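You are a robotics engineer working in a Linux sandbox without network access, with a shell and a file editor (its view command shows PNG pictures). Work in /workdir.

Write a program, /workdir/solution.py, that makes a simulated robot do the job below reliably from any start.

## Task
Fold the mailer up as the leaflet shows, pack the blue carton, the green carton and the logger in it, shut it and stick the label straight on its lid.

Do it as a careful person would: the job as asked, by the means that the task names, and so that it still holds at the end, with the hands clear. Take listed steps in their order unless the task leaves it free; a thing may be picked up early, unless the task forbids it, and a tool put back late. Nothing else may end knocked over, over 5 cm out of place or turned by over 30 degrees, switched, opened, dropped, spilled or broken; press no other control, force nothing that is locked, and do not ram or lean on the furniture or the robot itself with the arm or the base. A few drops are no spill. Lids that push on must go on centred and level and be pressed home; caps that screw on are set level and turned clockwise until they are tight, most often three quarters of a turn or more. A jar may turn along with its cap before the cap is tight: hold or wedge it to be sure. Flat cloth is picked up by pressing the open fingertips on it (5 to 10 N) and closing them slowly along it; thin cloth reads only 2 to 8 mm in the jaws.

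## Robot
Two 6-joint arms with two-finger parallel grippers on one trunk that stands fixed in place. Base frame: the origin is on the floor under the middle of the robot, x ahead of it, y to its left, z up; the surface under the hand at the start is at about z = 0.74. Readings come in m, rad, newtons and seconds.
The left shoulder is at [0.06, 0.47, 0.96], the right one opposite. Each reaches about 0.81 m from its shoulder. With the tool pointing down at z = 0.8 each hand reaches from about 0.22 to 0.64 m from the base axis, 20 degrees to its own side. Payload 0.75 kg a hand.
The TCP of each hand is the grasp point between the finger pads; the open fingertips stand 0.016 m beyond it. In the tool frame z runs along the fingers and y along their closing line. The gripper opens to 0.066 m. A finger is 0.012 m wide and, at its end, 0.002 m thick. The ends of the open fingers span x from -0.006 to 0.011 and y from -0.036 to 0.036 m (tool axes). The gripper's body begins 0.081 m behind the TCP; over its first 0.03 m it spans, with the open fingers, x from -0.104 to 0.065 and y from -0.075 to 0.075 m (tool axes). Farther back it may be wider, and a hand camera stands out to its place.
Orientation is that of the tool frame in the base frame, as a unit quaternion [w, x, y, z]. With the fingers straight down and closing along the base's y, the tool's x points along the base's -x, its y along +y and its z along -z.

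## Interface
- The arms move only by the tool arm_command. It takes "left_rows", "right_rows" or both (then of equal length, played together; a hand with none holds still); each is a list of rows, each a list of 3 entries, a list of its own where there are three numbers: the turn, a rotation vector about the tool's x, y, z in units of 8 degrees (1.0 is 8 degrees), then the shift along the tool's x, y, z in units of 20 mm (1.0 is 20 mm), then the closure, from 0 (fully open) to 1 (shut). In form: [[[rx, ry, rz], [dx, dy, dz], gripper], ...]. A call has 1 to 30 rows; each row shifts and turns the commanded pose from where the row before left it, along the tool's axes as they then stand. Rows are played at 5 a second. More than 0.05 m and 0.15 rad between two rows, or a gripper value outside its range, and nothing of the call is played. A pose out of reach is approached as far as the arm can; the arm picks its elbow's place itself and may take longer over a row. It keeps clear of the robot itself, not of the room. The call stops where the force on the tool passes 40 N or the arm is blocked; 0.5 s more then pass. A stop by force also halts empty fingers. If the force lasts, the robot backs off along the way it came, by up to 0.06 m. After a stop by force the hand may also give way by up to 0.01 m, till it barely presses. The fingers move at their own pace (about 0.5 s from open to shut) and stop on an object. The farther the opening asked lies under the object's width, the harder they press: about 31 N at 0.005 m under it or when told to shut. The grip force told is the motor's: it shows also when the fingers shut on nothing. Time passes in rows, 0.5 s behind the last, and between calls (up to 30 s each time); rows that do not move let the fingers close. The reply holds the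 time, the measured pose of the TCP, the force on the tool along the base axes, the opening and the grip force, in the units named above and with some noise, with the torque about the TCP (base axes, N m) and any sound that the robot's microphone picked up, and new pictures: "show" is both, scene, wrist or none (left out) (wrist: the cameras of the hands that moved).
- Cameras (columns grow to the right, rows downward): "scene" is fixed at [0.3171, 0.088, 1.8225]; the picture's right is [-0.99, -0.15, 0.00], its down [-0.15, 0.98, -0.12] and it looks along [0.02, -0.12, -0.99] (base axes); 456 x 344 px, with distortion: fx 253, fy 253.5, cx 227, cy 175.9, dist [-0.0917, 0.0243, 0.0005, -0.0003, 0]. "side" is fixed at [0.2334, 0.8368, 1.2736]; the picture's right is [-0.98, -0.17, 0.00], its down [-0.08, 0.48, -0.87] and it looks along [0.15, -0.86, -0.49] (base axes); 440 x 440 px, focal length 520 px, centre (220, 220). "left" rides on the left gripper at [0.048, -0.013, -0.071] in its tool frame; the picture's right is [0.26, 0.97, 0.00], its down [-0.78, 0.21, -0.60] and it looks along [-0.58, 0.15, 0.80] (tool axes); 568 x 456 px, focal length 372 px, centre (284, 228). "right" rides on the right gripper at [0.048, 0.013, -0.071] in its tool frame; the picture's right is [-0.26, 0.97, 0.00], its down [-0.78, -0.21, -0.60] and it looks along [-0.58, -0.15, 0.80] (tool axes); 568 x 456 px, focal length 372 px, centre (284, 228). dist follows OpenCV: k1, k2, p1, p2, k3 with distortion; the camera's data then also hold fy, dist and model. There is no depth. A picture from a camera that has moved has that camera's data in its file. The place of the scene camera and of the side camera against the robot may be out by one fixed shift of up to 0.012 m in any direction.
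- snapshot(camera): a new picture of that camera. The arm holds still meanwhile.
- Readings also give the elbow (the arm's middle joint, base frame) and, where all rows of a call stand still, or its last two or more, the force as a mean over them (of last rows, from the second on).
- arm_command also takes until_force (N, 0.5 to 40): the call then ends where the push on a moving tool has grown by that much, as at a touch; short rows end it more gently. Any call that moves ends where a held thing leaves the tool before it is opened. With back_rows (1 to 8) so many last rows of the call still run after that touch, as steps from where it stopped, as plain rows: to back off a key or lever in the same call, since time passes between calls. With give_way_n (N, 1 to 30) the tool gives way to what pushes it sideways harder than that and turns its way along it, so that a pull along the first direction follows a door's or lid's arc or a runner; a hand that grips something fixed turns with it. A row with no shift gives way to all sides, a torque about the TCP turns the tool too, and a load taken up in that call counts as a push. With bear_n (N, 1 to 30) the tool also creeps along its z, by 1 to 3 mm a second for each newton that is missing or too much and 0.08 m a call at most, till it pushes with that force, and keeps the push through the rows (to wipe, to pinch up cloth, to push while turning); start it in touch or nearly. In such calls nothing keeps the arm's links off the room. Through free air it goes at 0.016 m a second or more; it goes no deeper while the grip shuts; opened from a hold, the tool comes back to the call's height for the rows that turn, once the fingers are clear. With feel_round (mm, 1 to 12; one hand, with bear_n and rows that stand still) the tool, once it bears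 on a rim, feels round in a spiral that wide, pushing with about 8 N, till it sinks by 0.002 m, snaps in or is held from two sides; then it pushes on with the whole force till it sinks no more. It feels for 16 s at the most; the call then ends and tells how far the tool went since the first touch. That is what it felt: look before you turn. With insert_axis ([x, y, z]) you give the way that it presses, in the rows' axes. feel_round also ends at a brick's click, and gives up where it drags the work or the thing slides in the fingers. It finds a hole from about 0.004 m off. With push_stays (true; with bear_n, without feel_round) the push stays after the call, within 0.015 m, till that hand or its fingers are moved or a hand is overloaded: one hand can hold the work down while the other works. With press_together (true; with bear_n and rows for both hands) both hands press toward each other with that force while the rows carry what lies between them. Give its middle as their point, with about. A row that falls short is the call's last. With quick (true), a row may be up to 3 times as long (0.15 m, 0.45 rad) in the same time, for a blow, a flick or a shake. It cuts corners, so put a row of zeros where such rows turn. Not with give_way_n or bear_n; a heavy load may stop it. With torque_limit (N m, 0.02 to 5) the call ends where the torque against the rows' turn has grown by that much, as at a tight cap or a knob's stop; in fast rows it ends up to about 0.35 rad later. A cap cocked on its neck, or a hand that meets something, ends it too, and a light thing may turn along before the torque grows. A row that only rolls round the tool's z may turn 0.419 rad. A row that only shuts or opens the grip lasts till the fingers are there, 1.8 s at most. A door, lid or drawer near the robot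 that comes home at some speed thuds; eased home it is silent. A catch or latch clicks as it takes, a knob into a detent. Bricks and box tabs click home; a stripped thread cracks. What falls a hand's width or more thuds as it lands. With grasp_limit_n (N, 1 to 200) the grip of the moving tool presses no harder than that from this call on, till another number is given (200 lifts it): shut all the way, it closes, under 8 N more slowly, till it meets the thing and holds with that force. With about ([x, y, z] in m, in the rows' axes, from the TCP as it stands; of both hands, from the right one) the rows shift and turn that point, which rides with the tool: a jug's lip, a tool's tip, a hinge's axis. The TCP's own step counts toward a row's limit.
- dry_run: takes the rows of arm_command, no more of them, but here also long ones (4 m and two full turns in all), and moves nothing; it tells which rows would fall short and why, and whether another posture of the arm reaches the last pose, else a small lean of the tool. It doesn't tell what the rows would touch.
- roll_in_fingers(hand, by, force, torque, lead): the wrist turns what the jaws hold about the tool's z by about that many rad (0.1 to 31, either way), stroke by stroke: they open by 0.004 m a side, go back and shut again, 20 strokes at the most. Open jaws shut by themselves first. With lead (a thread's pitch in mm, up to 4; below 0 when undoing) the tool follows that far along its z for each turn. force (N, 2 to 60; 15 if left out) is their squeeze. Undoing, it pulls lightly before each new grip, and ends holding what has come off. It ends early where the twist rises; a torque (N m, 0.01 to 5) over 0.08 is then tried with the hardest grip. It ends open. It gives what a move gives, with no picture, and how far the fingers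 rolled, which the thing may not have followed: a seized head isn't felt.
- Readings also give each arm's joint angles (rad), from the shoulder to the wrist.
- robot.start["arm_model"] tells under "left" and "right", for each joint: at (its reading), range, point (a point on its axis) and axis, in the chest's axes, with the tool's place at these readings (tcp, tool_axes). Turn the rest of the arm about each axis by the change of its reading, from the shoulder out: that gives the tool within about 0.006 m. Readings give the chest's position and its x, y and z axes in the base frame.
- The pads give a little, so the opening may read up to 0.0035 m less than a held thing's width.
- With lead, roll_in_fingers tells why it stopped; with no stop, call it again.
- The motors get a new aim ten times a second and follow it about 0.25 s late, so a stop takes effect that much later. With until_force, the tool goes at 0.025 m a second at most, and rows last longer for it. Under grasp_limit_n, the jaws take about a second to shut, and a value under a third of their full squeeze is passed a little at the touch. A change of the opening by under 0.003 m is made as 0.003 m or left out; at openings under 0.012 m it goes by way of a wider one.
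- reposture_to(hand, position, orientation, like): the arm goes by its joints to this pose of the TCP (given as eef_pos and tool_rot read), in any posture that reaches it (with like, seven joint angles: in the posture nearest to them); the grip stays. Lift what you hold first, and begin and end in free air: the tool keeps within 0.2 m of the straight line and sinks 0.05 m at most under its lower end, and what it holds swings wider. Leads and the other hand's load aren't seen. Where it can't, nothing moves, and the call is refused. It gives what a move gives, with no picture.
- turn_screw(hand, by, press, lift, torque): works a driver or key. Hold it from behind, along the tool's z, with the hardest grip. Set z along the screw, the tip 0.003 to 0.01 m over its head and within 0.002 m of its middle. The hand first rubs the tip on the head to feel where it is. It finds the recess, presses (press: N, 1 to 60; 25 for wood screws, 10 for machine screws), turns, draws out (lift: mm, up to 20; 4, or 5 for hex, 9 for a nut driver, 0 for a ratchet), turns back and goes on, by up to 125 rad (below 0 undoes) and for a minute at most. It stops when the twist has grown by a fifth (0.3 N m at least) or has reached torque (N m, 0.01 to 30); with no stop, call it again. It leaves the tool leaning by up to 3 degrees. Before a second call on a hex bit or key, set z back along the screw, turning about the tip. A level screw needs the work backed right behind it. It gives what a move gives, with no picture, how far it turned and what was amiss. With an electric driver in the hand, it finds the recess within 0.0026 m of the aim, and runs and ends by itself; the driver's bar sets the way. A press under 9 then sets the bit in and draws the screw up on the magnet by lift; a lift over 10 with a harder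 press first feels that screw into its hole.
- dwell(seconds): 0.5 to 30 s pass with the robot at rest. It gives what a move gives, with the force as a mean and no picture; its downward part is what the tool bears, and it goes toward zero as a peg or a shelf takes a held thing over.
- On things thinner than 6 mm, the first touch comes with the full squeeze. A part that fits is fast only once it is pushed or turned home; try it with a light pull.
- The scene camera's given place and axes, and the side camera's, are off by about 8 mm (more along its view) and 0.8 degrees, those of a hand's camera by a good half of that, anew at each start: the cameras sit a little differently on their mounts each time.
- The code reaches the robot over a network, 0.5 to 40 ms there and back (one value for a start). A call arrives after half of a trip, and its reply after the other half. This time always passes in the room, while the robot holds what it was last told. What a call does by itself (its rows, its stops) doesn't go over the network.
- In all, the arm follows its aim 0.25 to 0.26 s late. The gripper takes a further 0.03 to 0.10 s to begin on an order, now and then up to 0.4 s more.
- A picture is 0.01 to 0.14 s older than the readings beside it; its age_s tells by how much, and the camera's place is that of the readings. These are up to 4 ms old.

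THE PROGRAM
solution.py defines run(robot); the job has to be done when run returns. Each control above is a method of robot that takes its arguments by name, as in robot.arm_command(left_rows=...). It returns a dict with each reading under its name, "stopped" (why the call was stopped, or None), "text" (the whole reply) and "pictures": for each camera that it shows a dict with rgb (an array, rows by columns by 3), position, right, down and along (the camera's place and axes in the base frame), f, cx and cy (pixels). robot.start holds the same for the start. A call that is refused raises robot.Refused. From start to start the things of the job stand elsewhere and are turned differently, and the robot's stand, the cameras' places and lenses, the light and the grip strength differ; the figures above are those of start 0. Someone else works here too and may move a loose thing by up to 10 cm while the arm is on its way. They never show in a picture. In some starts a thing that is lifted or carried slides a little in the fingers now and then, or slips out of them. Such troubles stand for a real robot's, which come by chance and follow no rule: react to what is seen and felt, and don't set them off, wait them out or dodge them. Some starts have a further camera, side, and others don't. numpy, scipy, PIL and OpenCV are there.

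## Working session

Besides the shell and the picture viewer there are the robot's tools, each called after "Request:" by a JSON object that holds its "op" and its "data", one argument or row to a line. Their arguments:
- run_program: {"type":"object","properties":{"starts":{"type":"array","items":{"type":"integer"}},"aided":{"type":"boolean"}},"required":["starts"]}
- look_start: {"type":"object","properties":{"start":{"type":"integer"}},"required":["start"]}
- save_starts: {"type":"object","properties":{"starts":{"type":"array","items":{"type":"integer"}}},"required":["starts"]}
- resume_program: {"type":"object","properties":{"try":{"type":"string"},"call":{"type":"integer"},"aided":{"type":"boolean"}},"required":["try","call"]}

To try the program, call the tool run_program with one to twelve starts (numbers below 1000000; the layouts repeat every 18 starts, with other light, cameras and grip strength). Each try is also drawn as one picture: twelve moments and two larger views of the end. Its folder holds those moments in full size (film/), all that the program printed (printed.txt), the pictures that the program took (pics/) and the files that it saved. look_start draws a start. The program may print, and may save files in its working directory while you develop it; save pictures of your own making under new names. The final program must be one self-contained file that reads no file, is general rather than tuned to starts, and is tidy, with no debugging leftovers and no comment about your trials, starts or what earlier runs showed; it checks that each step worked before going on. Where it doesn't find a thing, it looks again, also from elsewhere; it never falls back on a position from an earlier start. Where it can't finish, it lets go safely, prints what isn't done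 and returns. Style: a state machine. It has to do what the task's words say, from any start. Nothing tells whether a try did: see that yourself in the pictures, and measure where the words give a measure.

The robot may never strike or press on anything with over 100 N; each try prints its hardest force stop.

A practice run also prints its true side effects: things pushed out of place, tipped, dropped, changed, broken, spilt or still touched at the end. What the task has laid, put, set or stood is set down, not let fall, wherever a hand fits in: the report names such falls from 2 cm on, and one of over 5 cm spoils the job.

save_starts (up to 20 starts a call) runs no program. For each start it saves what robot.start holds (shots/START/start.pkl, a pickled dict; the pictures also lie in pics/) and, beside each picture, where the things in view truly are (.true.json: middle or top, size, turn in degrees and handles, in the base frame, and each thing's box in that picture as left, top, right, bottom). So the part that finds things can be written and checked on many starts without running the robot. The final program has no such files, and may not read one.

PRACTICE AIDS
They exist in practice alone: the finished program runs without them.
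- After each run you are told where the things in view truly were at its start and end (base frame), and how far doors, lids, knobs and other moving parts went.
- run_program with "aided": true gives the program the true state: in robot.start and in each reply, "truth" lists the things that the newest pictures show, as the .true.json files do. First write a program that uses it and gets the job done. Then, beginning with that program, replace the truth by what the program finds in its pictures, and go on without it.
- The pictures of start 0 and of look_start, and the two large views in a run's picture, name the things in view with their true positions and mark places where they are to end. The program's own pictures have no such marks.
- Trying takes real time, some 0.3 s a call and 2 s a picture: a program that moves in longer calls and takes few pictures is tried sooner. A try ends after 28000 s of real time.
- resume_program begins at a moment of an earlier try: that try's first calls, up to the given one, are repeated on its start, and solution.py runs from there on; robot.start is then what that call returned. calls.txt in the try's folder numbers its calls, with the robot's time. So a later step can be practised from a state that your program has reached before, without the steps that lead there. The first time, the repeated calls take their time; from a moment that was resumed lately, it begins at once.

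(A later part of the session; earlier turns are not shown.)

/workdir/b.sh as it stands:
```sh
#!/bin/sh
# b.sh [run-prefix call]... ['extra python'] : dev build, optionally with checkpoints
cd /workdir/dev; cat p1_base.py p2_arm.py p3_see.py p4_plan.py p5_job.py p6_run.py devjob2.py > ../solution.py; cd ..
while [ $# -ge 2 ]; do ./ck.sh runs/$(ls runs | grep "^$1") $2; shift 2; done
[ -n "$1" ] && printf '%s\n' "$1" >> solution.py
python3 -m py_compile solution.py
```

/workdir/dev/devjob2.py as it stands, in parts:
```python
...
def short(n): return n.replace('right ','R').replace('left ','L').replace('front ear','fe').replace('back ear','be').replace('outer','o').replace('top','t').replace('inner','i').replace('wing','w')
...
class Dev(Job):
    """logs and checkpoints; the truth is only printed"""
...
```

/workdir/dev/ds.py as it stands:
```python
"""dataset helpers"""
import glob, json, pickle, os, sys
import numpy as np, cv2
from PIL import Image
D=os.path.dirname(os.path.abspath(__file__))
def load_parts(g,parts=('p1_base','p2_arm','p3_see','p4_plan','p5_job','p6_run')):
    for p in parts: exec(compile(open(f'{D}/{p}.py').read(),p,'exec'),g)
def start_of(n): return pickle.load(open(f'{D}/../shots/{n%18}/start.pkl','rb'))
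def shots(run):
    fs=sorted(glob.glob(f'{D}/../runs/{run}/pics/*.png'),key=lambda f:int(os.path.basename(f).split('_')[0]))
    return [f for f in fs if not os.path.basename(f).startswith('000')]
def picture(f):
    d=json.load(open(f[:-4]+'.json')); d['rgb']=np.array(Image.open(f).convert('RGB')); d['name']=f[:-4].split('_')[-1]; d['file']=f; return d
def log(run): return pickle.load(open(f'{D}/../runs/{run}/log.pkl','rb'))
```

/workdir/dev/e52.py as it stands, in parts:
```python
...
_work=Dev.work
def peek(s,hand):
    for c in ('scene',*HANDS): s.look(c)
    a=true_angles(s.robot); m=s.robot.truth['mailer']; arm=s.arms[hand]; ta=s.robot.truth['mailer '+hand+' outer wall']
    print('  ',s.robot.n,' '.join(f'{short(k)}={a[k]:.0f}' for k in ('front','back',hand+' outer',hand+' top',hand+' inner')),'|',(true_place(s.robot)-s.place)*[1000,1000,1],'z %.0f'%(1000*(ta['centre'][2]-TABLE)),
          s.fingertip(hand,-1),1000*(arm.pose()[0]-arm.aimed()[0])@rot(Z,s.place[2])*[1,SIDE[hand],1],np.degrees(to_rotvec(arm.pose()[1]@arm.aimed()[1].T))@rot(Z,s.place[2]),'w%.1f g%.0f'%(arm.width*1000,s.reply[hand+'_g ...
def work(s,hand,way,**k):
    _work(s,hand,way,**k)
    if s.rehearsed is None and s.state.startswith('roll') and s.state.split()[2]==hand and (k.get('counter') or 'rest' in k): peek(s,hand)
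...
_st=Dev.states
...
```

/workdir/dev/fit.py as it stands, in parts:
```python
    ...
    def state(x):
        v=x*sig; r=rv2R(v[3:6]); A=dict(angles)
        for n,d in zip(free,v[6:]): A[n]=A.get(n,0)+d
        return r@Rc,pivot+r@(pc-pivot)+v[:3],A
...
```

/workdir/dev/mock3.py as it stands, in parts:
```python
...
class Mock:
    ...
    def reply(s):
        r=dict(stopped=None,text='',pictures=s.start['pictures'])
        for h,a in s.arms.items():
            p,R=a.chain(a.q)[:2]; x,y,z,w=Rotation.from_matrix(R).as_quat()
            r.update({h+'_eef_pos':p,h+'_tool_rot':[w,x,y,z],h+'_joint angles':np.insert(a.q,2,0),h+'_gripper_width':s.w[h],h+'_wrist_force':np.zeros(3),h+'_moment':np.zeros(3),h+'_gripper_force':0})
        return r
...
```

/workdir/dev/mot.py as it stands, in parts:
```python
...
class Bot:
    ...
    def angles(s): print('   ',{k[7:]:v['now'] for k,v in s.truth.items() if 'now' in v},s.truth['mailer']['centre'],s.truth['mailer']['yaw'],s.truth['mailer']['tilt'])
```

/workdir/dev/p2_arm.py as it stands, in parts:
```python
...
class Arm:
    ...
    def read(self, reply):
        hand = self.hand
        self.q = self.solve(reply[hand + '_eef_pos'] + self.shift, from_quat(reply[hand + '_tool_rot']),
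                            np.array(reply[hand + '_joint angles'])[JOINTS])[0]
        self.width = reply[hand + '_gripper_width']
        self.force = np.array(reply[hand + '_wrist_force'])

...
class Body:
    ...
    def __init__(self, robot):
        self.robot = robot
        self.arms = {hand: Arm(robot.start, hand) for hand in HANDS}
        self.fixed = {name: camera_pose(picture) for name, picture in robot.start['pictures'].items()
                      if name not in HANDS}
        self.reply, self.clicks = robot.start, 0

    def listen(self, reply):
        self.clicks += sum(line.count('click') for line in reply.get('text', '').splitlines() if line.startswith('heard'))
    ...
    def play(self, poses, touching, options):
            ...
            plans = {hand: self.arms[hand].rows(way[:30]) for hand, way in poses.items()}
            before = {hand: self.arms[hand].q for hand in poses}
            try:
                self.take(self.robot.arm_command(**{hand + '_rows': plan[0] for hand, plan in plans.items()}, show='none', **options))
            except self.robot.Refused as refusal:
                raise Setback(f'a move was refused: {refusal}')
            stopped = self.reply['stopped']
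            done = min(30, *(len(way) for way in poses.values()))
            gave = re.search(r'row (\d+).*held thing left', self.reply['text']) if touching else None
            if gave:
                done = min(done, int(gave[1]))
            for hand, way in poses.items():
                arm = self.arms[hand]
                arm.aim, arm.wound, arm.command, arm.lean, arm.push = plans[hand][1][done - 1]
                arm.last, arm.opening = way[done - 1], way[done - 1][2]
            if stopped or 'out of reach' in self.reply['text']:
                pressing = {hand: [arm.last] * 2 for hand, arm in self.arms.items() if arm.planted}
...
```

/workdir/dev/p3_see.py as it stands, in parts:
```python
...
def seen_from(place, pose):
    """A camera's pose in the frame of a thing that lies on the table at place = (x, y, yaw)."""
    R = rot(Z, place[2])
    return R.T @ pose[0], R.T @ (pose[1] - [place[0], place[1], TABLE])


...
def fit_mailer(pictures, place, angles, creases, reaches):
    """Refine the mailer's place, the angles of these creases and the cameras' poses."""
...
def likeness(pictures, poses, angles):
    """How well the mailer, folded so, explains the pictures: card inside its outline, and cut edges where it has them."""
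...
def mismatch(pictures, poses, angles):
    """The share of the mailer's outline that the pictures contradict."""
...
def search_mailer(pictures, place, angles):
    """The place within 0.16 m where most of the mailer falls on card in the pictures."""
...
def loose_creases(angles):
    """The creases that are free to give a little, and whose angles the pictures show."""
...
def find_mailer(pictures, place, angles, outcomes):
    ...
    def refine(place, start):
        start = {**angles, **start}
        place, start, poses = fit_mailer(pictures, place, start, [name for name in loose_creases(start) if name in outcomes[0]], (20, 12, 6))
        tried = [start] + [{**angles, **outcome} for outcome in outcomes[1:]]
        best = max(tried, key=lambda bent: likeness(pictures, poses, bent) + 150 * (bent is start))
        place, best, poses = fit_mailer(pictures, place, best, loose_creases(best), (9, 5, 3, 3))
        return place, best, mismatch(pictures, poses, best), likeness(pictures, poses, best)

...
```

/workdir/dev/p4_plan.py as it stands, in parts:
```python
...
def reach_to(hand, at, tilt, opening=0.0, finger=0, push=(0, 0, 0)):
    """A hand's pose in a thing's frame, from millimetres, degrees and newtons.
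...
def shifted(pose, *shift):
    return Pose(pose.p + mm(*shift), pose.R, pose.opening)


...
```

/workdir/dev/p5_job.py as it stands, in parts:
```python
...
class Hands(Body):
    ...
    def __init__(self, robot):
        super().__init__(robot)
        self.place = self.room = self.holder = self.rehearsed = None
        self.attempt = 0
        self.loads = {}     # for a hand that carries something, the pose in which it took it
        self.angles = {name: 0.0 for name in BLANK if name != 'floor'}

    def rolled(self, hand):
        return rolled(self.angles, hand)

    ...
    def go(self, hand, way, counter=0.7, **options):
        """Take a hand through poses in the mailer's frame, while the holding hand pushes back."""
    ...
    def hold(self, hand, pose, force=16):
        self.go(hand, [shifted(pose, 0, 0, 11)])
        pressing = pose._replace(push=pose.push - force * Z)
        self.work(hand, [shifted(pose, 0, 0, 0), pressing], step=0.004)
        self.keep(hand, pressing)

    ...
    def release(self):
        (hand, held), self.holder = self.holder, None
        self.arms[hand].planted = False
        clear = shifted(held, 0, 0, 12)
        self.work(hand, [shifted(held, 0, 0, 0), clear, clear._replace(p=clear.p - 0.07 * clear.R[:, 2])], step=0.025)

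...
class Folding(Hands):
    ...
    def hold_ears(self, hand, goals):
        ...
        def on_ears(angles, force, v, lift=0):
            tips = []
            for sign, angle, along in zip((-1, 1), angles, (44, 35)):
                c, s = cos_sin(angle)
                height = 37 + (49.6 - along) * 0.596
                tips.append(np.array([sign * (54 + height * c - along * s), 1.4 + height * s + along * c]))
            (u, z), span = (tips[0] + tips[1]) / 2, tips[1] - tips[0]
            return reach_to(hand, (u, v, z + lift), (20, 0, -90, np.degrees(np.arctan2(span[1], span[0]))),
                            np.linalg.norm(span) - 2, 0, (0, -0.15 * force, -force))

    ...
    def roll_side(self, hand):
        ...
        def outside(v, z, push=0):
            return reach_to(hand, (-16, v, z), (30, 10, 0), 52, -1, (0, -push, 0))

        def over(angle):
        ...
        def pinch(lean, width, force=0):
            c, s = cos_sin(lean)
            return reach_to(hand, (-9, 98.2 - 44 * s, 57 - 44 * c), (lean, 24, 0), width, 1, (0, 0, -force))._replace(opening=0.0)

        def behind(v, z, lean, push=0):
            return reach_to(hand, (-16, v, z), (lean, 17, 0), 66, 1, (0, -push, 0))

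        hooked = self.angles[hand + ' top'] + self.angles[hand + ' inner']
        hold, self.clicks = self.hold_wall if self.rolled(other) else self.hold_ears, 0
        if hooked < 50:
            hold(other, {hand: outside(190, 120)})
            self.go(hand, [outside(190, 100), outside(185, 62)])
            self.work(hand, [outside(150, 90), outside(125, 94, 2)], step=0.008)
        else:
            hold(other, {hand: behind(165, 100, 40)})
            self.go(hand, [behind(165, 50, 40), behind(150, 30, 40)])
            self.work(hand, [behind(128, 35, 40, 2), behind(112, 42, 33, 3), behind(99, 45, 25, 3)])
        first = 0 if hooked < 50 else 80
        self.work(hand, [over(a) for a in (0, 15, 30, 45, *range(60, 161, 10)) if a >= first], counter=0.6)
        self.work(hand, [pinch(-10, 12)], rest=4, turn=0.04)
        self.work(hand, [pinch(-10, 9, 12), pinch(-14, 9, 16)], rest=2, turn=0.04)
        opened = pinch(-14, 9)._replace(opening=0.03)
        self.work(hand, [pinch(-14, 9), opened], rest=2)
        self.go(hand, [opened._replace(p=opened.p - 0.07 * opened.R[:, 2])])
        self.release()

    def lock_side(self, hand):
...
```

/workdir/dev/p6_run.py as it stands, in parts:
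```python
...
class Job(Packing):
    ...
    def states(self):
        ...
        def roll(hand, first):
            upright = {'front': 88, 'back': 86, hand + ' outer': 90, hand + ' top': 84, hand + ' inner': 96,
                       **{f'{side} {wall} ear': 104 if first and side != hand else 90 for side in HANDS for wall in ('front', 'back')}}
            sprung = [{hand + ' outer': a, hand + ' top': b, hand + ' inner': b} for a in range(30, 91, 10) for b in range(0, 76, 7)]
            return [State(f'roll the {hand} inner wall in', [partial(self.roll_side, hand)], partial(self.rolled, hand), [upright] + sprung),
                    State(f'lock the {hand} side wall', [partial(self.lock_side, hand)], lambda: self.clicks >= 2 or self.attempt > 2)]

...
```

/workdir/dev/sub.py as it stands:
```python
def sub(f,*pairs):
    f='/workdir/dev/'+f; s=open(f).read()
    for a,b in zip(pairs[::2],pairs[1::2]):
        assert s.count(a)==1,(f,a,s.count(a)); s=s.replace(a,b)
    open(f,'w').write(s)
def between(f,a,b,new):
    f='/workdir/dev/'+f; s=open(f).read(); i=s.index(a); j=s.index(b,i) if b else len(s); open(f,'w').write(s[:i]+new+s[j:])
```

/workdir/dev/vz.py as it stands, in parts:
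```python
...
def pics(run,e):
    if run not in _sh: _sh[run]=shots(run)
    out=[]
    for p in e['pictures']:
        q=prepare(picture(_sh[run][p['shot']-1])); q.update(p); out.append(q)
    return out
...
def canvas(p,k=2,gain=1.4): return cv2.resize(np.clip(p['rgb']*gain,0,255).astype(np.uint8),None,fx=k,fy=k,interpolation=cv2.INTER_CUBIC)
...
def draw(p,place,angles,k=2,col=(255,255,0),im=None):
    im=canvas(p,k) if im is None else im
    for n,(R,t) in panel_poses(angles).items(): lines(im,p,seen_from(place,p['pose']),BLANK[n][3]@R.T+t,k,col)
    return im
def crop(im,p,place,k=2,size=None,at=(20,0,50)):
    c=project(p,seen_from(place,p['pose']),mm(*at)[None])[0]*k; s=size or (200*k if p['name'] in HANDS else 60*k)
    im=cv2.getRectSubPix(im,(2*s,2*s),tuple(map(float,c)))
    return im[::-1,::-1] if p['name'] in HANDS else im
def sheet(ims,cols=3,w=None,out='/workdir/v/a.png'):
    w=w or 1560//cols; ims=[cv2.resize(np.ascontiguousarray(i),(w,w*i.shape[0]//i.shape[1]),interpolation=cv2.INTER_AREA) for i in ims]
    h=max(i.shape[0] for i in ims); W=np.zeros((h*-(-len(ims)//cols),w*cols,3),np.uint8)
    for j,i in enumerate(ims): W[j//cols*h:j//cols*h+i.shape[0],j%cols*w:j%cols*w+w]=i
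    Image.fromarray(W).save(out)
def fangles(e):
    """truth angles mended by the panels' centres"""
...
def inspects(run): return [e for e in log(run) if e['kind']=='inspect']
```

```bash
cd /workdir; cat runs/$(ls runs | tail -1)/out.txt | cut -c1-330 | tail -n +7
```

```text
     T 370 None [] [-18.  121.8  94.3] [-6.8  5.7  1.5]
     T 371 None [] [-12.5  68.   15.6] [-5.9  7.5  6.4]
   374 front=88 back=85 Lo=90 Lt=98 Li=59 | [-1.2 -2.1 -0.2] z 29 [-12.5  68.   15.6] [-3.3 -3.6 -0.8] [-0.6  0.5 -0.3] w32.3 g0 [-5.9  7.5  6.4]
     T 375 None [] [-13.6  81.5  18.9] [  8.1 -16.1  -0.7]
   378 front=88 back=85 Lo=90 Lt=67 Li=113 | [-2.2 -6.1 -0.2] z 30 [-13.6  81.5  18.9] [ -4.8 -11.4   7.2] [-2.1 -0.6  0.5] w9.2 g30 [  8.1 -16.1  -0.7]
     T 379 None [] [-13.5  81.8  17.3] [-2.9  3.2 20.9]
   382 front=88 back=85 Lo=90 Lt=71 Li=109 | [-3.2 -6.1 -0.2] z 29 [-13.5  81.8  17.3] [ -4.8 -14.5   5.7] [-3.6 -0.8  1.1] w10.9 g30 [-2.9  3.2 20.9]
     T 383 None [] [-10.1  79.6  18.1] [ 3.3 -6.5 -2.6]
   386 front=88 back=85 Lo=90 Lt=69 Li=109 | [-4.2 -6.1 -0.2] z 29 [-10.1  79.6  18.1] [-1.1 -8.   8.7] [-1.1 -0.5 -0.4] w30.0 g0 [ 3.3 -6.5 -2.6]
     T 387 None [] [-38.5  69.3  71.5] [ 1.  -0.5 -6.2]
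     T 388 None [] [-38.4  69.1  73.1] [ 1.4 -1.5 -4.2]
     T 389 None [] [-92.5 188.6 240.1] [ 9.7 -7.7  1.4]
     T 390 None [] [-92.8 188.6 239.9] [ 8.4 -7.   1.6]
  [393] back=73(85) Lbe=80(77) Lo=53(52) Lt=0(51) Li=11(63) Rbe=80(121) | [452.  -32.7   9.5] [ 0.3 -0.4 -0.5] 
could not roll the left inner wall in: it did not work in 1 attempts
     T 394 None [] [-61.9 203.1 238.8] [ 8.3 -7.4  1. ]
     T 395 None [] [-293.   314.6  249.4] [ 2.9 -6.4  0.6]
undone ['roll the left inner wall in'] calls 395 real 81 s
```

```bash
cd /workdir; python3 - <<'E'
exec(open('/workdir/dev/sub.py').read())
between('p5_job.py',"        def pinch(lean, width, force=0):","        def behind(","""        def pinch(v, z, width, order, force=0):
            return reach_to(hand, (-9, v, z), (-10, 24, 0), width, 1, (0, 0, -force))._replace(opening=order / 1000)

""")
between('p5_job.py',"        self.work(hand, [pinch(-10, 12)], rest=4","        self.release()\n\n    def lock_side","""        self.work(hand, [pinch(*row) for row in ((104, 21, 28, 26), (103, 20, 23, 18), (102, 19, 17, 10), (101, 18, 11, 0))], rest=3)
        self.work(hand, [pinch(102, 18, 12, 0), pinch(102, 16, 12, 0, 18)], rest=3, grasp_limit_n=10)
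        opened = pinch(108, 16, 24, 24)
        self.work(hand, [pinch(102, 16, 12, 12, 5), pinch(104, 16, 16, 16, 2), opened], rest=1, grasp_limit_n=200)
        self.go(hand, [opened._replace(p=opened.p - 0.07 * opened.R[:, 2])])
""")
E
sed -i '/^_play=Body.take/,$d' dev/e52.py
./b.sh 074_start57 361 074_start59 359 074_start65 374 "$(cat dev/e52.py)"
```

```text
(no output)
```

Request:
{"op": "resume_program", "data": {
  "try": "074_start59",
  "call": 359,
  "aided": true
}}

```text
start 59: the program ran to its end; ended at 701 s after 34 calls; force stops 0; side effects: none; picture: runs/080_start59/film.png
truly, at the start (base frame, m): mailer middle [0.283, 0.015, 0.741], turned -90.0 degrees; blue carton middle [0.377, 0.322, 0.763], turned -94.0 degrees; mailer inside top [0.287, 0.015, 0.743], turned -90.0 degrees; green carton middle [0.303, 0.328, 0.758], turned -94.0 degrees; logger middle [0.231, 0.334, 0.757], turned -94.0 degrees; label middle [0.35, -0.379, 0.815], turned -61.0 degrees; mailer right back ear middle [0.363, -0.101, 0.741], turned to 0.0 degrees (shut 90.0, open 0.0); sample board middle [0.303, 0.328, 0.744], turned -94.0 degrees; mailer right outer wall middle [0.283, -0.109, 0.741], turned to -0.0 degrees (shut 90.0, open 0.0); mailer back wall middle [0.364, 0.015, 0.741], turned to -0.0 degrees (shut 90.0, open 0.0); mailer right lid wing middle [0.445, -0.089, 0.741], turned to 0.0 degrees (shut 90.0, open 0.0); mailer right wall top middle [0.283, -0.14, 0.741], turned to 0.0 degrees (shut 90.0, open 0.0); mailer lid middle [0.444, 0.016, 0.741], turned to -0.0 degrees (shut 90.0, open 0.0); mailer right inner wall middle [0.284, -0.17, 0.741], turned to 0.0 degrees (shut 90.0, open 0.0); mailer right front ear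 middle [0.203, -0.102, 0.741], turned to -0.0 degrees (shut 90.0, open 0.0); mailer left inner wall middle [0.282, 0.199, 0.741], turned to 0.0 degrees (shut 90.0, open 0.0)
truly, at the end (base frame, m): mailer middle [0.456, -0.031, 0.741], turned -87.0 degrees; blue carton middle [0.377, 0.322, 0.763], turned -94.0 degrees; mailer inside top [0.46, -0.031, 0.743], turned -87.0 degrees; green carton middle [0.303, 0.328, 0.758], turned -94.0 degrees; logger middle [0.231, 0.334, 0.757], turned -94.0 degrees; label middle [0.35, -0.379, 0.815], turned -61.0 degrees; mailer right inner wall middle [0.464, -0.185, 0.807], turned to 15.6 degrees (shut 90.0, open 0.0); mailer left lid wing middle [0.511, 0.077, 0.85], turned to 0.3 degrees (shut 90.0, open 0.0); mailer right lid wing middle [0.522, -0.132, 0.85], turned to -1.3 degrees (shut 90.0, open 0.0); mailer right wall top middle [0.463, -0.169, 0.781], turned to 0.6 degrees (shut 90.0, open 0.0); mailer left wall top middle [0.452, 0.062, 0.797], turned to 80.3 degrees (shut 90.0, open 0.0); mailer tuck flap middle [0.516, -0.028, 0.925], turned to 13.7 degrees (shut 90.0, open 0.0); mailer right front ear middle [0.43, -0.127, 0.768], turned to 84.1 degrees (shut 90.0, open 0.0); mailer left front ear middle [0.421, 0.06, 0.768], turned to 89.5 degrees (shut 90.0, open 0.0); mailer left outer wall middle [0.451, 0.065, 0.769], turned to 89.5 degrees (shut 90.0, open 0.0); mailer right outer wall middle [0.462, -0.147, 0.76], turned to 43.0 degrees (shut 90.0, open 0.0)
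truly, parts that move: mailer right back ear turns from 90 (shut) to 0 (open) degrees: 0 at the start, 0 to 114.2 on the way, 114.2 at the end; mailer right outer wall turns from 90 (shut) to 0 (open) degrees: -0 at the start, -0 to 43.2 on the way, 43 at the end; mailer back wall turns from 90 (shut) to 0 (open) degrees: -0 at the start, -0 to 90.5 on the way, 85.9 at the end; mailer right lid wing turns from 90 (shut) to 0 (open) degrees: 0 at the start, -7 to 0.5 on the way, -1.3 at the end; mailer right wall top turns from 90 (shut) to 0 (open) degrees: 0 at the start, 0 to 0.6 on the way, 0.6 at the end; mailer lid turns from 90 (shut) to 0 (open) degrees: -0 at the start, -0 to 0.1 on the way, 0.1 at the end; mailer right inner wall turns from 90 (shut) to 0 (open) degrees: 0 at the start, 0 to 15.6 on the way, 15.6 at the end; mailer right front ear turns from 90 (shut) to 0 (open) degrees: -0 at the start, -0 to 104.6 on the way, 84.1 at the end
undone [] calls 393 real 78 s
```

```bash
cd /workdir; cat runs/$(ls runs | tail -1)/out.txt | cut -c1-230
```

```text
362 roll the left inner wall in
   374 front=86 back=86 Lo=90 Lt=98 Li=59 | [-0.2  0.9 -0.2] z 29 [-11.3  70.3  14.6] [-2.2 -2.5 -2. ] [-0.6  0.1 -0.1] w30.0 g1 [-4.2  8.3  4.5]
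   378 front=86 back=86 Lo=90 Lt=69 Li=111 | [ 0.8 -3.1 -1.2] z 32 [-8.9 84.4 21.3] [ 0.  -4.3  5.4] [-1.  -0.2  0.5] w9.6 g29 [  6.2 -11.7  -2.6]
   > 379 heard: click, click
   382 front=86 back=86 Lo=90 Lt=80 Li=100 | [-0.2 -3.1 -1.2] z 29 [-11.1  84.8  14.8] [-2.3 -3.8  1. ] [-1.4 -0.2  0.8] w10.6 g8 [-0.1  1.1 22.3]
   386 front=86 back=86 Lo=90 Lt=80 Li=99 | [-1.2 -3.1 -1.2] z 29 [-8.1 79.4 16. ] [ 0.9 -2.9  4.3] [-0.8 -0.1  0. ] w23.8 g0 [ 4.4 -7.9 -4.4]
  [393] front=89(89) back=86(86) Lbe=90(90) Lfe=90(90) Lo=90(90) Lt=84(80) Li=96(99) Rbe=103(114) Rfe=86(84) | [456.1 -30.5   2.7] [ 0.4  0.8 -0.3] 
undone [] calls 393 real 78 s
```

```bash
cd /workdir/dev; cat > t1.py <<'E'
from vz import *
ims=[]
for run in ('074_start57','074_start65'):
    e=[e for e in inspects(run) if e['state'].startswith('roll the left') and e['angles']['left top']<5 and fangles(e)['left inner']>40][0]
    P=pics(run,e); ta=fangles(e); print({short(k):round(v) for k,v in ta.items()}, len(e['outcomes']))
    poses=[seen_from(e['place'],p['pose']) for p in P]
    print('found',likeness(P,poses,e['angles']),mismatch(P,poses,e['angles']))
    b={**e['angles'],**{k:ta[k] for k in ('left outer','left top','left inner')}}
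    print('true',likeness(P,poses,b),mismatch(P,poses,b))
    for p in P:
        im=draw(p,e['place'],e['angles']); im=draw(p,e['place'],b,col=(255,0,0),im=im); ims.append(crop(im,p,e['place']))
sheet(ims,3,480)
E
python3 t1.py
```

```text
{'front': 78, 'back': 59, 'lid': 0, 'tuck': 78, 'Lbe': 89, 'Lfe': 81, 'Lw': 59, 'Lo': 52, 'Lt': 46, 'Li': 64, 'Rbe': 88, 'Rfe': 78, 'Rw': 57, 'Ro': 42, 'Rt': 0, 'Ri': 15} 78
found 102824.32 0.18083462132921174
true 107260.37 0.022488755622188907
{'front': 71, 'back': 65, 'lid': 0, 'tuck': 62, 'Lbe': 78, 'Lfe': 78, 'Lw': 42, 'Lo': 52, 'Lt': 45, 'Li': 63, 'Rbe': 78, 'Rfe': 78, 'Rw': 41, 'Ro': 44, 'Rt': 0, 'Ri': 14} 78
found 102171.13 0.18066561014263074
true 106194.016 0.025682182985553772
```

View /workdir/v/a.png

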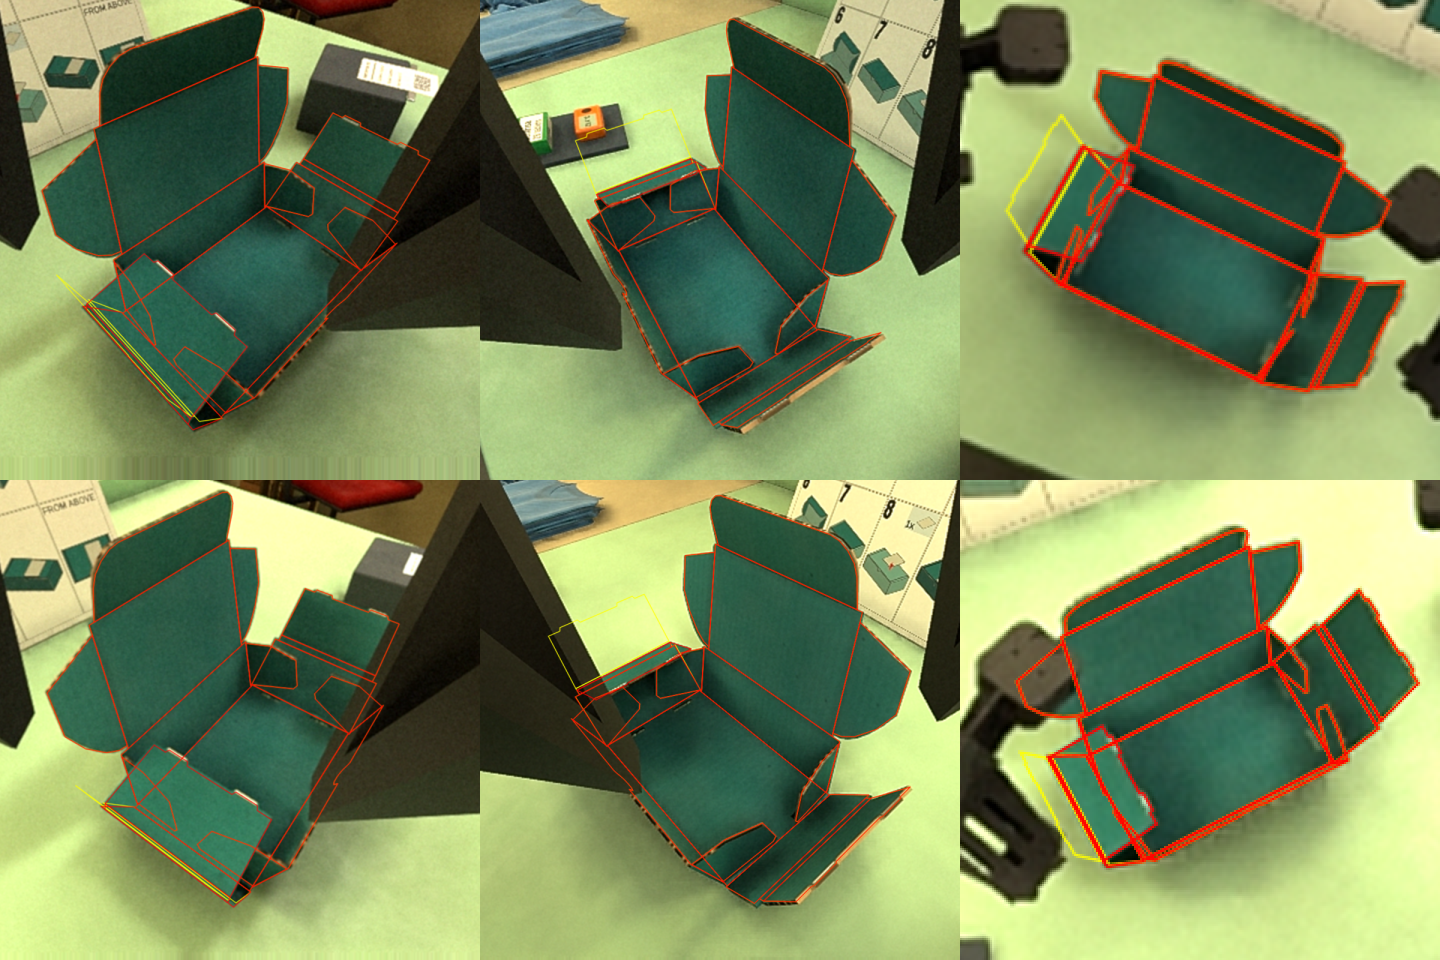

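```bash
cd /workdir/dev; cat > t1.py <<'E'
from vz import *
for run in ('074_start57',):
    e=[e for e in inspects(run) if e['state'].startswith('roll the left') and e['angles']['left top']<5 and fangles(e)['left inner']>40][0]
    P=pics(run,e); place,angles=e['before']; outcomes=e['outcomes']
    print(place,e['place'])
    for pl,start in ((place,outcomes[0]),(place,{}),(search_mailer(P,place,angles),{})):
        start={**angles,**start}
        pl,start,poses=fit_mailer(P,pl,start,[n for n in loose_creases(start) if n in outcomes[0]],(20,12,6))
        tried=[start]+[{**angles,**o} for o in outcomes[1:]]
        L=[likeness(P,poses,b) for b in tried]; k=np.argsort(L)[::-1][:4]
        print(pl,L[0],[(round(L[i]),[round(tried[i]['left '+x]) for x in ('outer','top','inner')]) for i in k])
        pl,best,poses=fit_mailer(P,pl,tried[k[0]],loose_creases(tried[k[0]]),(9,5,3,3)); print('  ',pl,likeness(P,poses,best),mismatch(P,poses,best),[round(best['left '+x]) for x in ('outer','top','inner')])
E
python3 t1.py
```

```text
[ 0.5 -0.1 -8.9] [ 0.4 -0.1 -7. ]
[ 0.4 -0.1 -6.9] 99437.52 [(99438, [90, 84, 96]), (98114, [50, 56, 56]), (97982, [50, 49, 49]), (97712, [50, 63, 63])]
   [ 0.4 -0.1 -6.9] 99396.39 0.38089171974522296 [90, 84, 96]
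[ 0.4 -0.1 -6.9] 102959.484 [(102959, [58, 0, 10]), (98131, [50, 56, 56]), (97975, [50, 49, 49]), (97742, [50, 63, 63])]
   [ 0.4 -0.1 -7. ] 102947.02 0.18209876543209877 [58, 0, 10]
[ 0.4 -0.1 -6.9] 102943.53 [(102944, [58, 0, 10]), (98193, [50, 56, 56]), (98052, [50, 49, 49]), (97804, [50, 63, 63])]
   [ 0.4 -0.1 -7. ] 102920.555 0.18209876543209877 [58, 0, 10]
```

```bash
cd /workdir; python3 - <<'E'
exec(open('/workdir/dev/sub.py').read())
sub('p3_see.py',"tried = [start] + [{**angles, **outcome} for outcome in outcomes[1:]]","tried = [start] + [{**start, **outcome} for outcome in outcomes[1:]]")
sub('p6_run.py',"hand + ' top': b, hand + ' inner': b} for a in range(30, 91, 10) for b in range(0, 76, 7)]","hand + ' top': b, hand + ' inner': b + 14} for a in range(30, 91, 10) for b in range(0, 64, 7)]")
sub('p2_arm.py',"        self.reply, self.clicks = robot.start, 0\n","        self.reply, self.clicks = robot.start, 0\n        self.loads = {}     # for a hand that carries something, the pose in which it took it\n",
 "self.reply['text']) if touching else None","self.reply['text']) if touching or not self.loads else None")
sub('p5_job.py',"        self.loads = {}     # for a hand that carries something, the pose in which it took it\n","")
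E
cat > dev/e53.py <<'E'
_w2=Dev.work
def work(s,hand,way,**k):
    if s.rehearsed is None and s.attempt==0 and k.get('grasp_limit_n')==10: way=[shifted(way[0],0,0,2)]; k={'rest':1}
    elif s.rehearsed is None and s.attempt==0 and k.get('grasp_limit_n')==200: way=[shifted(way[-1],0,0,4)]
    _w2(s,hand,way,**k)
Dev.work=work
Dev.states=_st
E
./b.sh 074_start57 361 074_start59 359 074_start65 374 "$(cat dev/e52.py dev/e53.py)"
```

```text
(no output)
```

Request:
{"op": "resume_program", "data": {
  "try": "074_start59",
  "call": 359,
  "aided": true
}}

```text
start 59: the program ran to its end; ended at 781 s after 94 calls; force stops 0; side effects: none; picture: runs/081_start59/film.png
truly, at the start (base frame, m): mailer middle [0.283, 0.015, 0.741], turned -90.0 degrees; blue carton middle [0.377, 0.322, 0.763], turned -94.0 degrees; mailer inside top [0.287, 0.015, 0.743], turned -90.0 degrees; green carton middle [0.303, 0.328, 0.758], turned -94.0 degrees; logger middle [0.231, 0.334, 0.757], turned -94.0 degrees; label middle [0.35, -0.379, 0.815], turned -61.0 degrees; mailer right back ear middle [0.363, -0.101, 0.741], turned to 0.0 degrees (shut 90.0, open 0.0); sample board middle [0.303, 0.328, 0.744], turned -94.0 degrees; mailer right outer wall middle [0.283, -0.109, 0.741], turned to -0.0 degrees (shut 90.0, open 0.0); mailer back wall middle [0.364, 0.015, 0.741], turned to -0.0 degrees (shut 90.0, open 0.0); mailer right lid wing middle [0.445, -0.089, 0.741], turned to 0.0 degrees (shut 90.0, open 0.0); mailer right wall top middle [0.283, -0.14, 0.741], turned to 0.0 degrees (shut 90.0, open 0.0); mailer lid middle [0.444, 0.016, 0.741], turned to -0.0 degrees (shut 90.0, open 0.0); mailer right inner wall middle [0.284, -0.17,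 0.741], turned to 0.0 degrees (shut 90.0, open 0.0); mailer right front ear middle [0.203, -0.102, 0.741], turned to -0.0 degrees (shut 90.0, open 0.0); mailer left inner wall middle [0.282, 0.199, 0.741], turned to 0.0 degrees (shut 90.0, open 0.0)
truly, at the end (base frame, m): mailer middle [0.487, 0.109, 0.793], turned -127.0 degrees; blue carton middle [0.377, 0.322, 0.763], turned -94.0 degrees; mailer inside top [0.489, 0.107, 0.79], turned -127.0 degrees; green carton middle [0.303, 0.328, 0.758], turned -94.0 degrees; logger middle [0.231, 0.334, 0.757], turned -94.0 degrees; label middle [0.35, -0.379, 0.815], turned -61.0 degrees; sample board middle [0.303, 0.328, 0.744], turned -94.0 degrees; label feeder middle [0.383, -0.361, 0.777], turned -61.0 degrees; mailer front wall middle [0.492, 0.104, 0.858], turned to 76.9 degrees (shut 90.0, open 0.0); mailer right inner wall middle [0.445, -0.051, 0.813], turned to 14.9 degrees (shut 90.0, open 0.0); mailer right front ear middle [0.442, 0.021, 0.838], turned to 79.0 degrees (shut 90.0, open 0.0); mailer right wall top middle [0.435, -0.024, 0.806], turned to -0.1 degrees (shut 90.0, open 0.0); mailer right outer wall middle [0.432, 0.006, 0.799], turned to 45.8 degrees (shut 90.0, open 0.0); mailer left front ear middle [0.56, 0.174, 0.838], turned to 80.7 degrees (shut 90.0, open 0.0)
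truly, parts that move: mailer right back ear turns from 90 (shut) to 0 (open) degrees: 0 at the start, 0 to 123.2 on the way, 78.4 at the end; mailer right outer wall turns from 90 (shut) to 0 (open) degrees: -0 at the start, -0 to 45.8 on the way, 45.8 at the end; mailer back wall turns from 90 (shut) to 0 (open) degrees: -0 at the start, -0 to 91.1 on the way, 87 at the end; mailer right lid wing turns from 90 (shut) to 0 (open) degrees: 0 at the start, -7.7 to 0.5 on the way, -1.1 at the end; mailer right wall top turns from 90 (shut) to 0 (open) degrees: 0 at the start, -0.1 to 0.6 on the way, -0.1 at the end; mailer lid turns from 90 (shut) to 0 (open) degrees: -0 at the start, -1.2 to 0.1 on the way, -1 at the end; mailer right inner wall turns from 90 (shut) to 0 (open) degrees: 0 at the start, 0 to 15.6 on the way, 14.9 at the end; mailer right front ear turns from 90 (shut) to 0 (open) degrees: -0 at the start, -0 to 112.7 on the way, 79 at the end
undone ['roll the left inner wall in'] calls 453 real 219 s
```

```bash
cd /workdir; cat runs/$(ls runs | tail -1)/out.txt | cut -c1-230
```

```text
362 roll the left inner wall in
   374 front=87 back=86 Lo=90 Lt=99 Li=59 | [-2.2 -1.1 -0.2] z 29 [-11.8  68.5  15.3] [-2.8 -3.4 -1.2] [-0.6  0.  -0.2] w31.7 g1 [-4.4  8.2  4.6]
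   378 front=87 back=86 Lo=90 Lt=69 Li=111 | [-2.2 -5.1 -1.2] z 32 [-10.   82.5  22. ] [-1.2 -6.3  6. ] [-1.2 -0.4  0.3] w9.2 g29 [  6.1 -12.1  -3. ]
   382 front=87 back=86 Lo=90 Lt=69 Li=111 | [-3.2 -5.1 -1.2] z 33 [-12.1  82.8  22.8] [-3.3 -6.4  4.9] [-1.4 -0.6  0.4] w9.2 g29 [  9.3 -16.1  -5. ]
   386 front=87 back=86 Lo=90 Lt=70 Li=105 | [-4.2 -5.1 -1.2] z 29 [-12.5  78.6  16. ] [-3.4 -3.5  0.5] [-0.3 -0.  -0.1] w24.4 g1 [-4.   3.5  5.5]
  [393] back=74(86) Lbe=87(90) Lfe=87(81) Lo=51(51) Lt=49(51) Li=63(60) Rbe=103(79) Rfe=104(79) | [452.6 -20.1   2.7] [-0.2  0.2 -0.3] 
  drag [460. -10. -20.]
   401 front=82 back=73 Lo=51 Lt=51 Li=60 | [-0.8 -0.2  1.3] z 23 [-61.9  43.   35.1] [ 1.8 -1.9  1.8] [-0.2 -0.2 -0.3] w2.3 g30 [-4.9  7.5  3.4]
   406 front=77 back=73 Lo=51 Lt=51 Li=60 | [1.7 4.7 2. ] z 23 [-78.   45.5  30.7] [-0.3  0.7 -1. ] [-0.1  0.1 -0.2] w30.4 g0 [-8.1  7.4  2.1]
  [411] front=77(77) back=72(73) Lbe=85(77) Lfe=84(81) | [461.9  -5.  -17.9] [0.2 0.3 0.1] 
   424 front=77 back=87 Lo=89 Lt=58 Li=101 | [-7.2 -7.3 -0.1] z 29 [-13.3  60.8  16.7] [ -4.2 -11.    0.2] [-0.7 -0.3 -0.8] w31.7 g0 [-6.5  5.2  5.8]
   428 front=81 back=87 Lo=90 Lt=57 Li=122 | [-1.2 -2.3 -1.1] z 33 [-7.5 85.7 21.4] [ 1.2 -3.1  5.3] [-1.4 -1.   0.8] w9.2 g30 [  7.5 -10.   -2.1]
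   432 front=81 back=87 Lo=90 Lt=61 Li=118 | [-2.2  0.7 -0.1] z 29 [-12.8  88.3   5.7] [-3.7 -0.1 -7.9] [-0.3  0.5  1.1] w11.6 g9 [ 3.5 -3.8 19. ]
   436 front=81 back=87 Lo=90 Lt=60 Li=105 | [ 0.8  7.7 -1.1] z 35 [-8.3 81.9 11.1] [ 0.6 -0.2 -0.5] [-0.3 -0.1  0.4] w24.4 g1 [ 1.2 -1.5 -5.7]
could not roll the left inner wall in: the mailer does not look as it should
undone ['roll the left inner wall in'] calls 453 real 219 s
```

```bash
cd /workdir/dev; ls ../runs/081_start59/pics | tr '\n' ' ' | cut -c1-1200; cat > t1.py <<'E'
from vz import *
fs=shots('081_start59'); 
k=[i for i,f in enumerate(fs) if 'scene' in f]
import sys
idx=list(map(int,sys.argv[1:]))
sheet([canvas(picture(fs[i]),1)[::-1,::-1] for i in idx],3,500)
E
python3 t1.py 6 7 5 32 33 31
```

```text
407_scene.json 407_scene.png 408_left.json 408_left.png 409_right.json 409_right.png 410_scene.json 410_scene.png 412_right.json 412_right.png 413_left.json 413_left.png 420_scene.json 420_scene.png 421_left.json 421_left.png 422_right.json 422_right.png 424_scene.json 424_scene.png 425_left.json 425_left.png 426_right.json 426_right.png 428_scene.json 428_scene.png 429_left.json 429_left.png 430_right.json 430_right.png 432_scene.json 432_scene.png 433_left.json 433_left.png 434_right.json 434_right.png 439_left.json 439_left.png 440_right.json 440_right.png 441_scene.json 441_scene.png 443_left.json 443_left.png 444_scene.json 444_scene.png 447_scene.json 447_scene.png 448_left.json 448_left.png 449_right.json 449_right.png 452_scene.json 452_scene.png 453_left.json 453_left.png 454_right.json 454_right.png 457_left.json 457_left.png 458_right.json 458_right.png 459_scene.json 459_scene.png 462_right.json 462_right.png 463_left.json 463_left.png 470_scene.json 470_scene.png 471_left.json 471_left.png 472_right.json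 472_right.png 474_scene.json 474_scene.png 475_left.json 475_left.png 476_right.json 476_right.png 478_scene.json 478_scene.png 479_left.json 479_left.png 480_right.js
```

View /workdir/v/a.png

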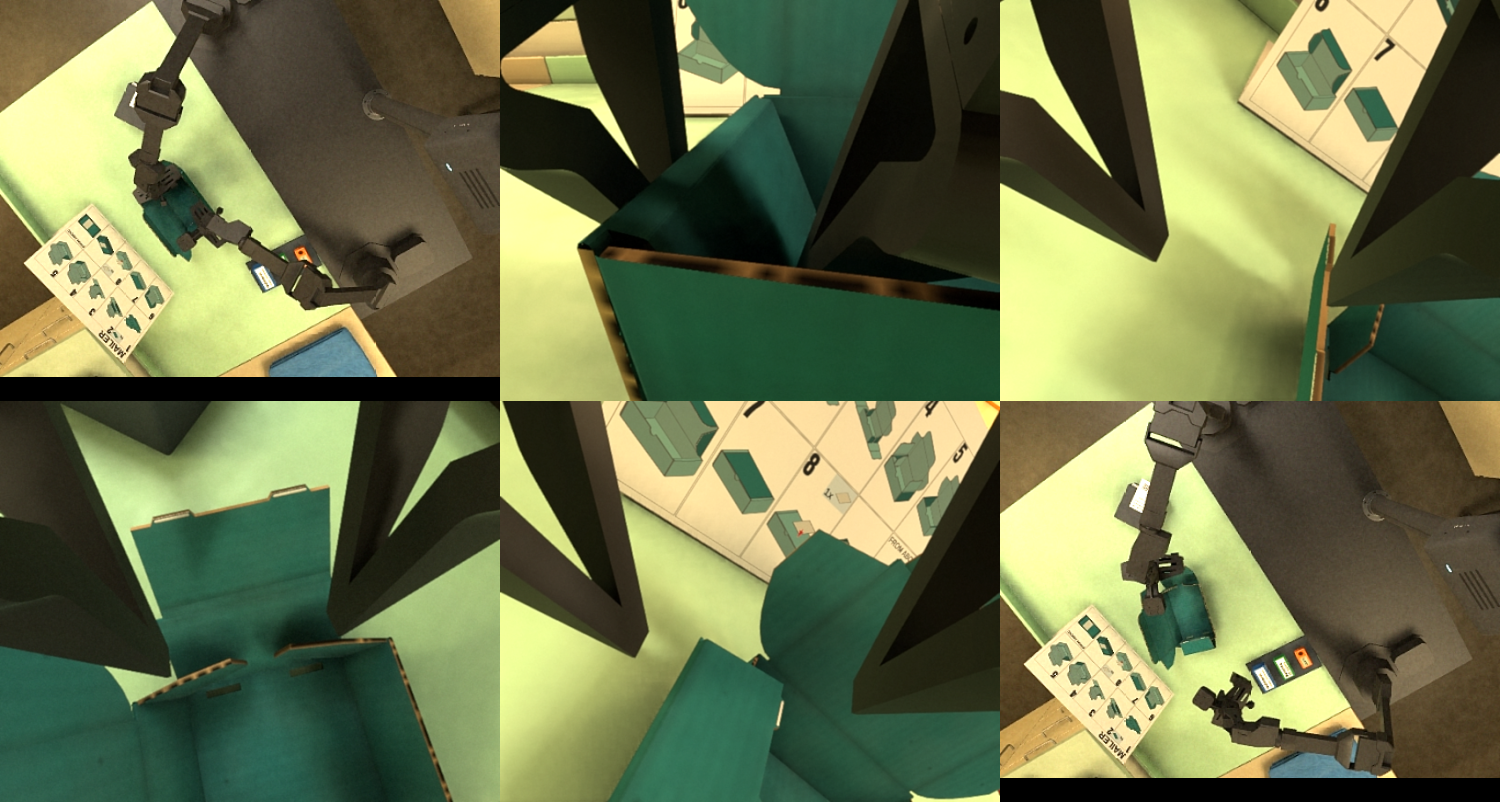

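```bash
cd /workdir/dev; cat > t1.py <<'E'
from vz import *
import sys
sheet([canvas(picture(glob.glob(f'/workdir/runs/{sys.argv[1]}*/pics/{n}_*.png')[0]),1,2.0)[::-1,::-1] for n in sys.argv[2:]],3,500)
E
cp t1.py show.py; ls ../runs/081_start59/pics | grep png | tr '\n' ' ' | sed 's/.png//g' | cut -c400-900; python3 show.py 081 422 472 471
```

```text
_left 480_right 482_scene 483_left 484_right 489_left 490_right 491_scene 493_left 494_right 495_scene 497_left 498_right 499_scene 
```

View /workdir/v/a.png

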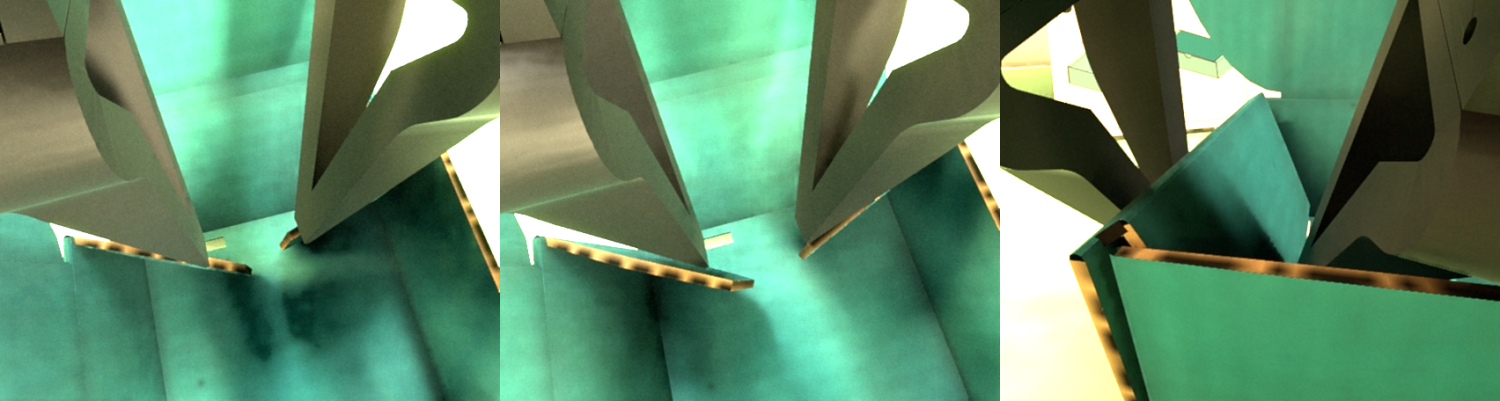

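```bash
cd /workdir; python3 - <<'E'
exec(open('/workdir/dev/sub.py').read())
between('p5_job.py',"        def behind(v, z, lean, push=0):","    def lock_side","""        def behind(v, z, lean, push=0):
            return reach_to(hand, (-16, v, z), (lean, 17, 0), 66, 1, (0, -push, 0))

        hooked = self.angles[hand + ' top'] + self.angles[hand + ' inner'] > 50
        hold, self.clicks = self.hold_wall if self.rolled(other) else self.hold_ears, 0
        if hooked:
            hold(other, {hand: behind(165, 100, 40)})
            self.go(hand, [behind(165, 50, 40), behind(150, 30, 40)])
            self.work(hand, [behind(128, 35, 40, 1), behind(112, 42, 33, 2), behind(100, 45, 25, 2)])
        else:
            hold(other, {hand: outside(190, 120)})
            self.go(hand, [outside(190, 100), outside(185, 62)])
            self.work(hand, [outside(150, 90), outside(125, 94, 2)], step=0.008)
        self.work(hand, [over(a) for a in (0, 15, 30, 45, *range(60, 161, 10)) if a >= 80 * hooked], counter=0.6)
        self.work(hand, [pinch(*row) for row in ((104, 21, 28, 26), (103, 20, 23, 18), (102, 19, 17, 10), (101, 18, 11, 0))], rest=3)
        self.work(hand, [pinch(102, 18, 12, 0), pinch(102, 16, 12, 0, 18)], rest=3, grasp_limit_n=10)
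        self.work(hand, [pinch(*row) for row in ((102, 16, 12, 12, 5), (104, 16, 16, 16, 2), (108, 20, 30, 30), (108, 24, 66, 66))],
                  grasp_limit_n=200)
        self.work(hand, [behind(104, 45, 25), behind(114, 44, 33), behind(132, 38, 40), behind(158, 42, 40), behind(165, 100, 40)], step=0.012)
        self.release()

""")
sub('p5_job.py',"angles, (44, 35)):","angles, (41, 32)):")
E
cat > dev/e53.py <<'E'
_w2=Dev.work
def work(s,hand,way,**k):
    if s.rehearsed is None and s.attempt==0 and k.get('grasp_limit_n')==10: way=[shifted(way[0],0,0,2)]; k={'rest':1}
    elif s.rehearsed is None and s.attempt==0 and k.get('grasp_limit_n')==200: way=[shifted(way[-2],0,0,2),way[-1]]
    _work(s,hand,way,**k)
    if s.rehearsed is None and s.state.startswith('roll') and (s.attempt or k.get('step')==0.012) and s.holder: peek(s,'left')
Dev.work=work
Dev.states=lambda s:[x._replace(tries=2) for x in _st(s)]
E
./b.sh 074_start57 361 074_start59 359 074_start65 374 "$(cat dev/e52.py dev/e53.py)"
```

```text
(no output)
```

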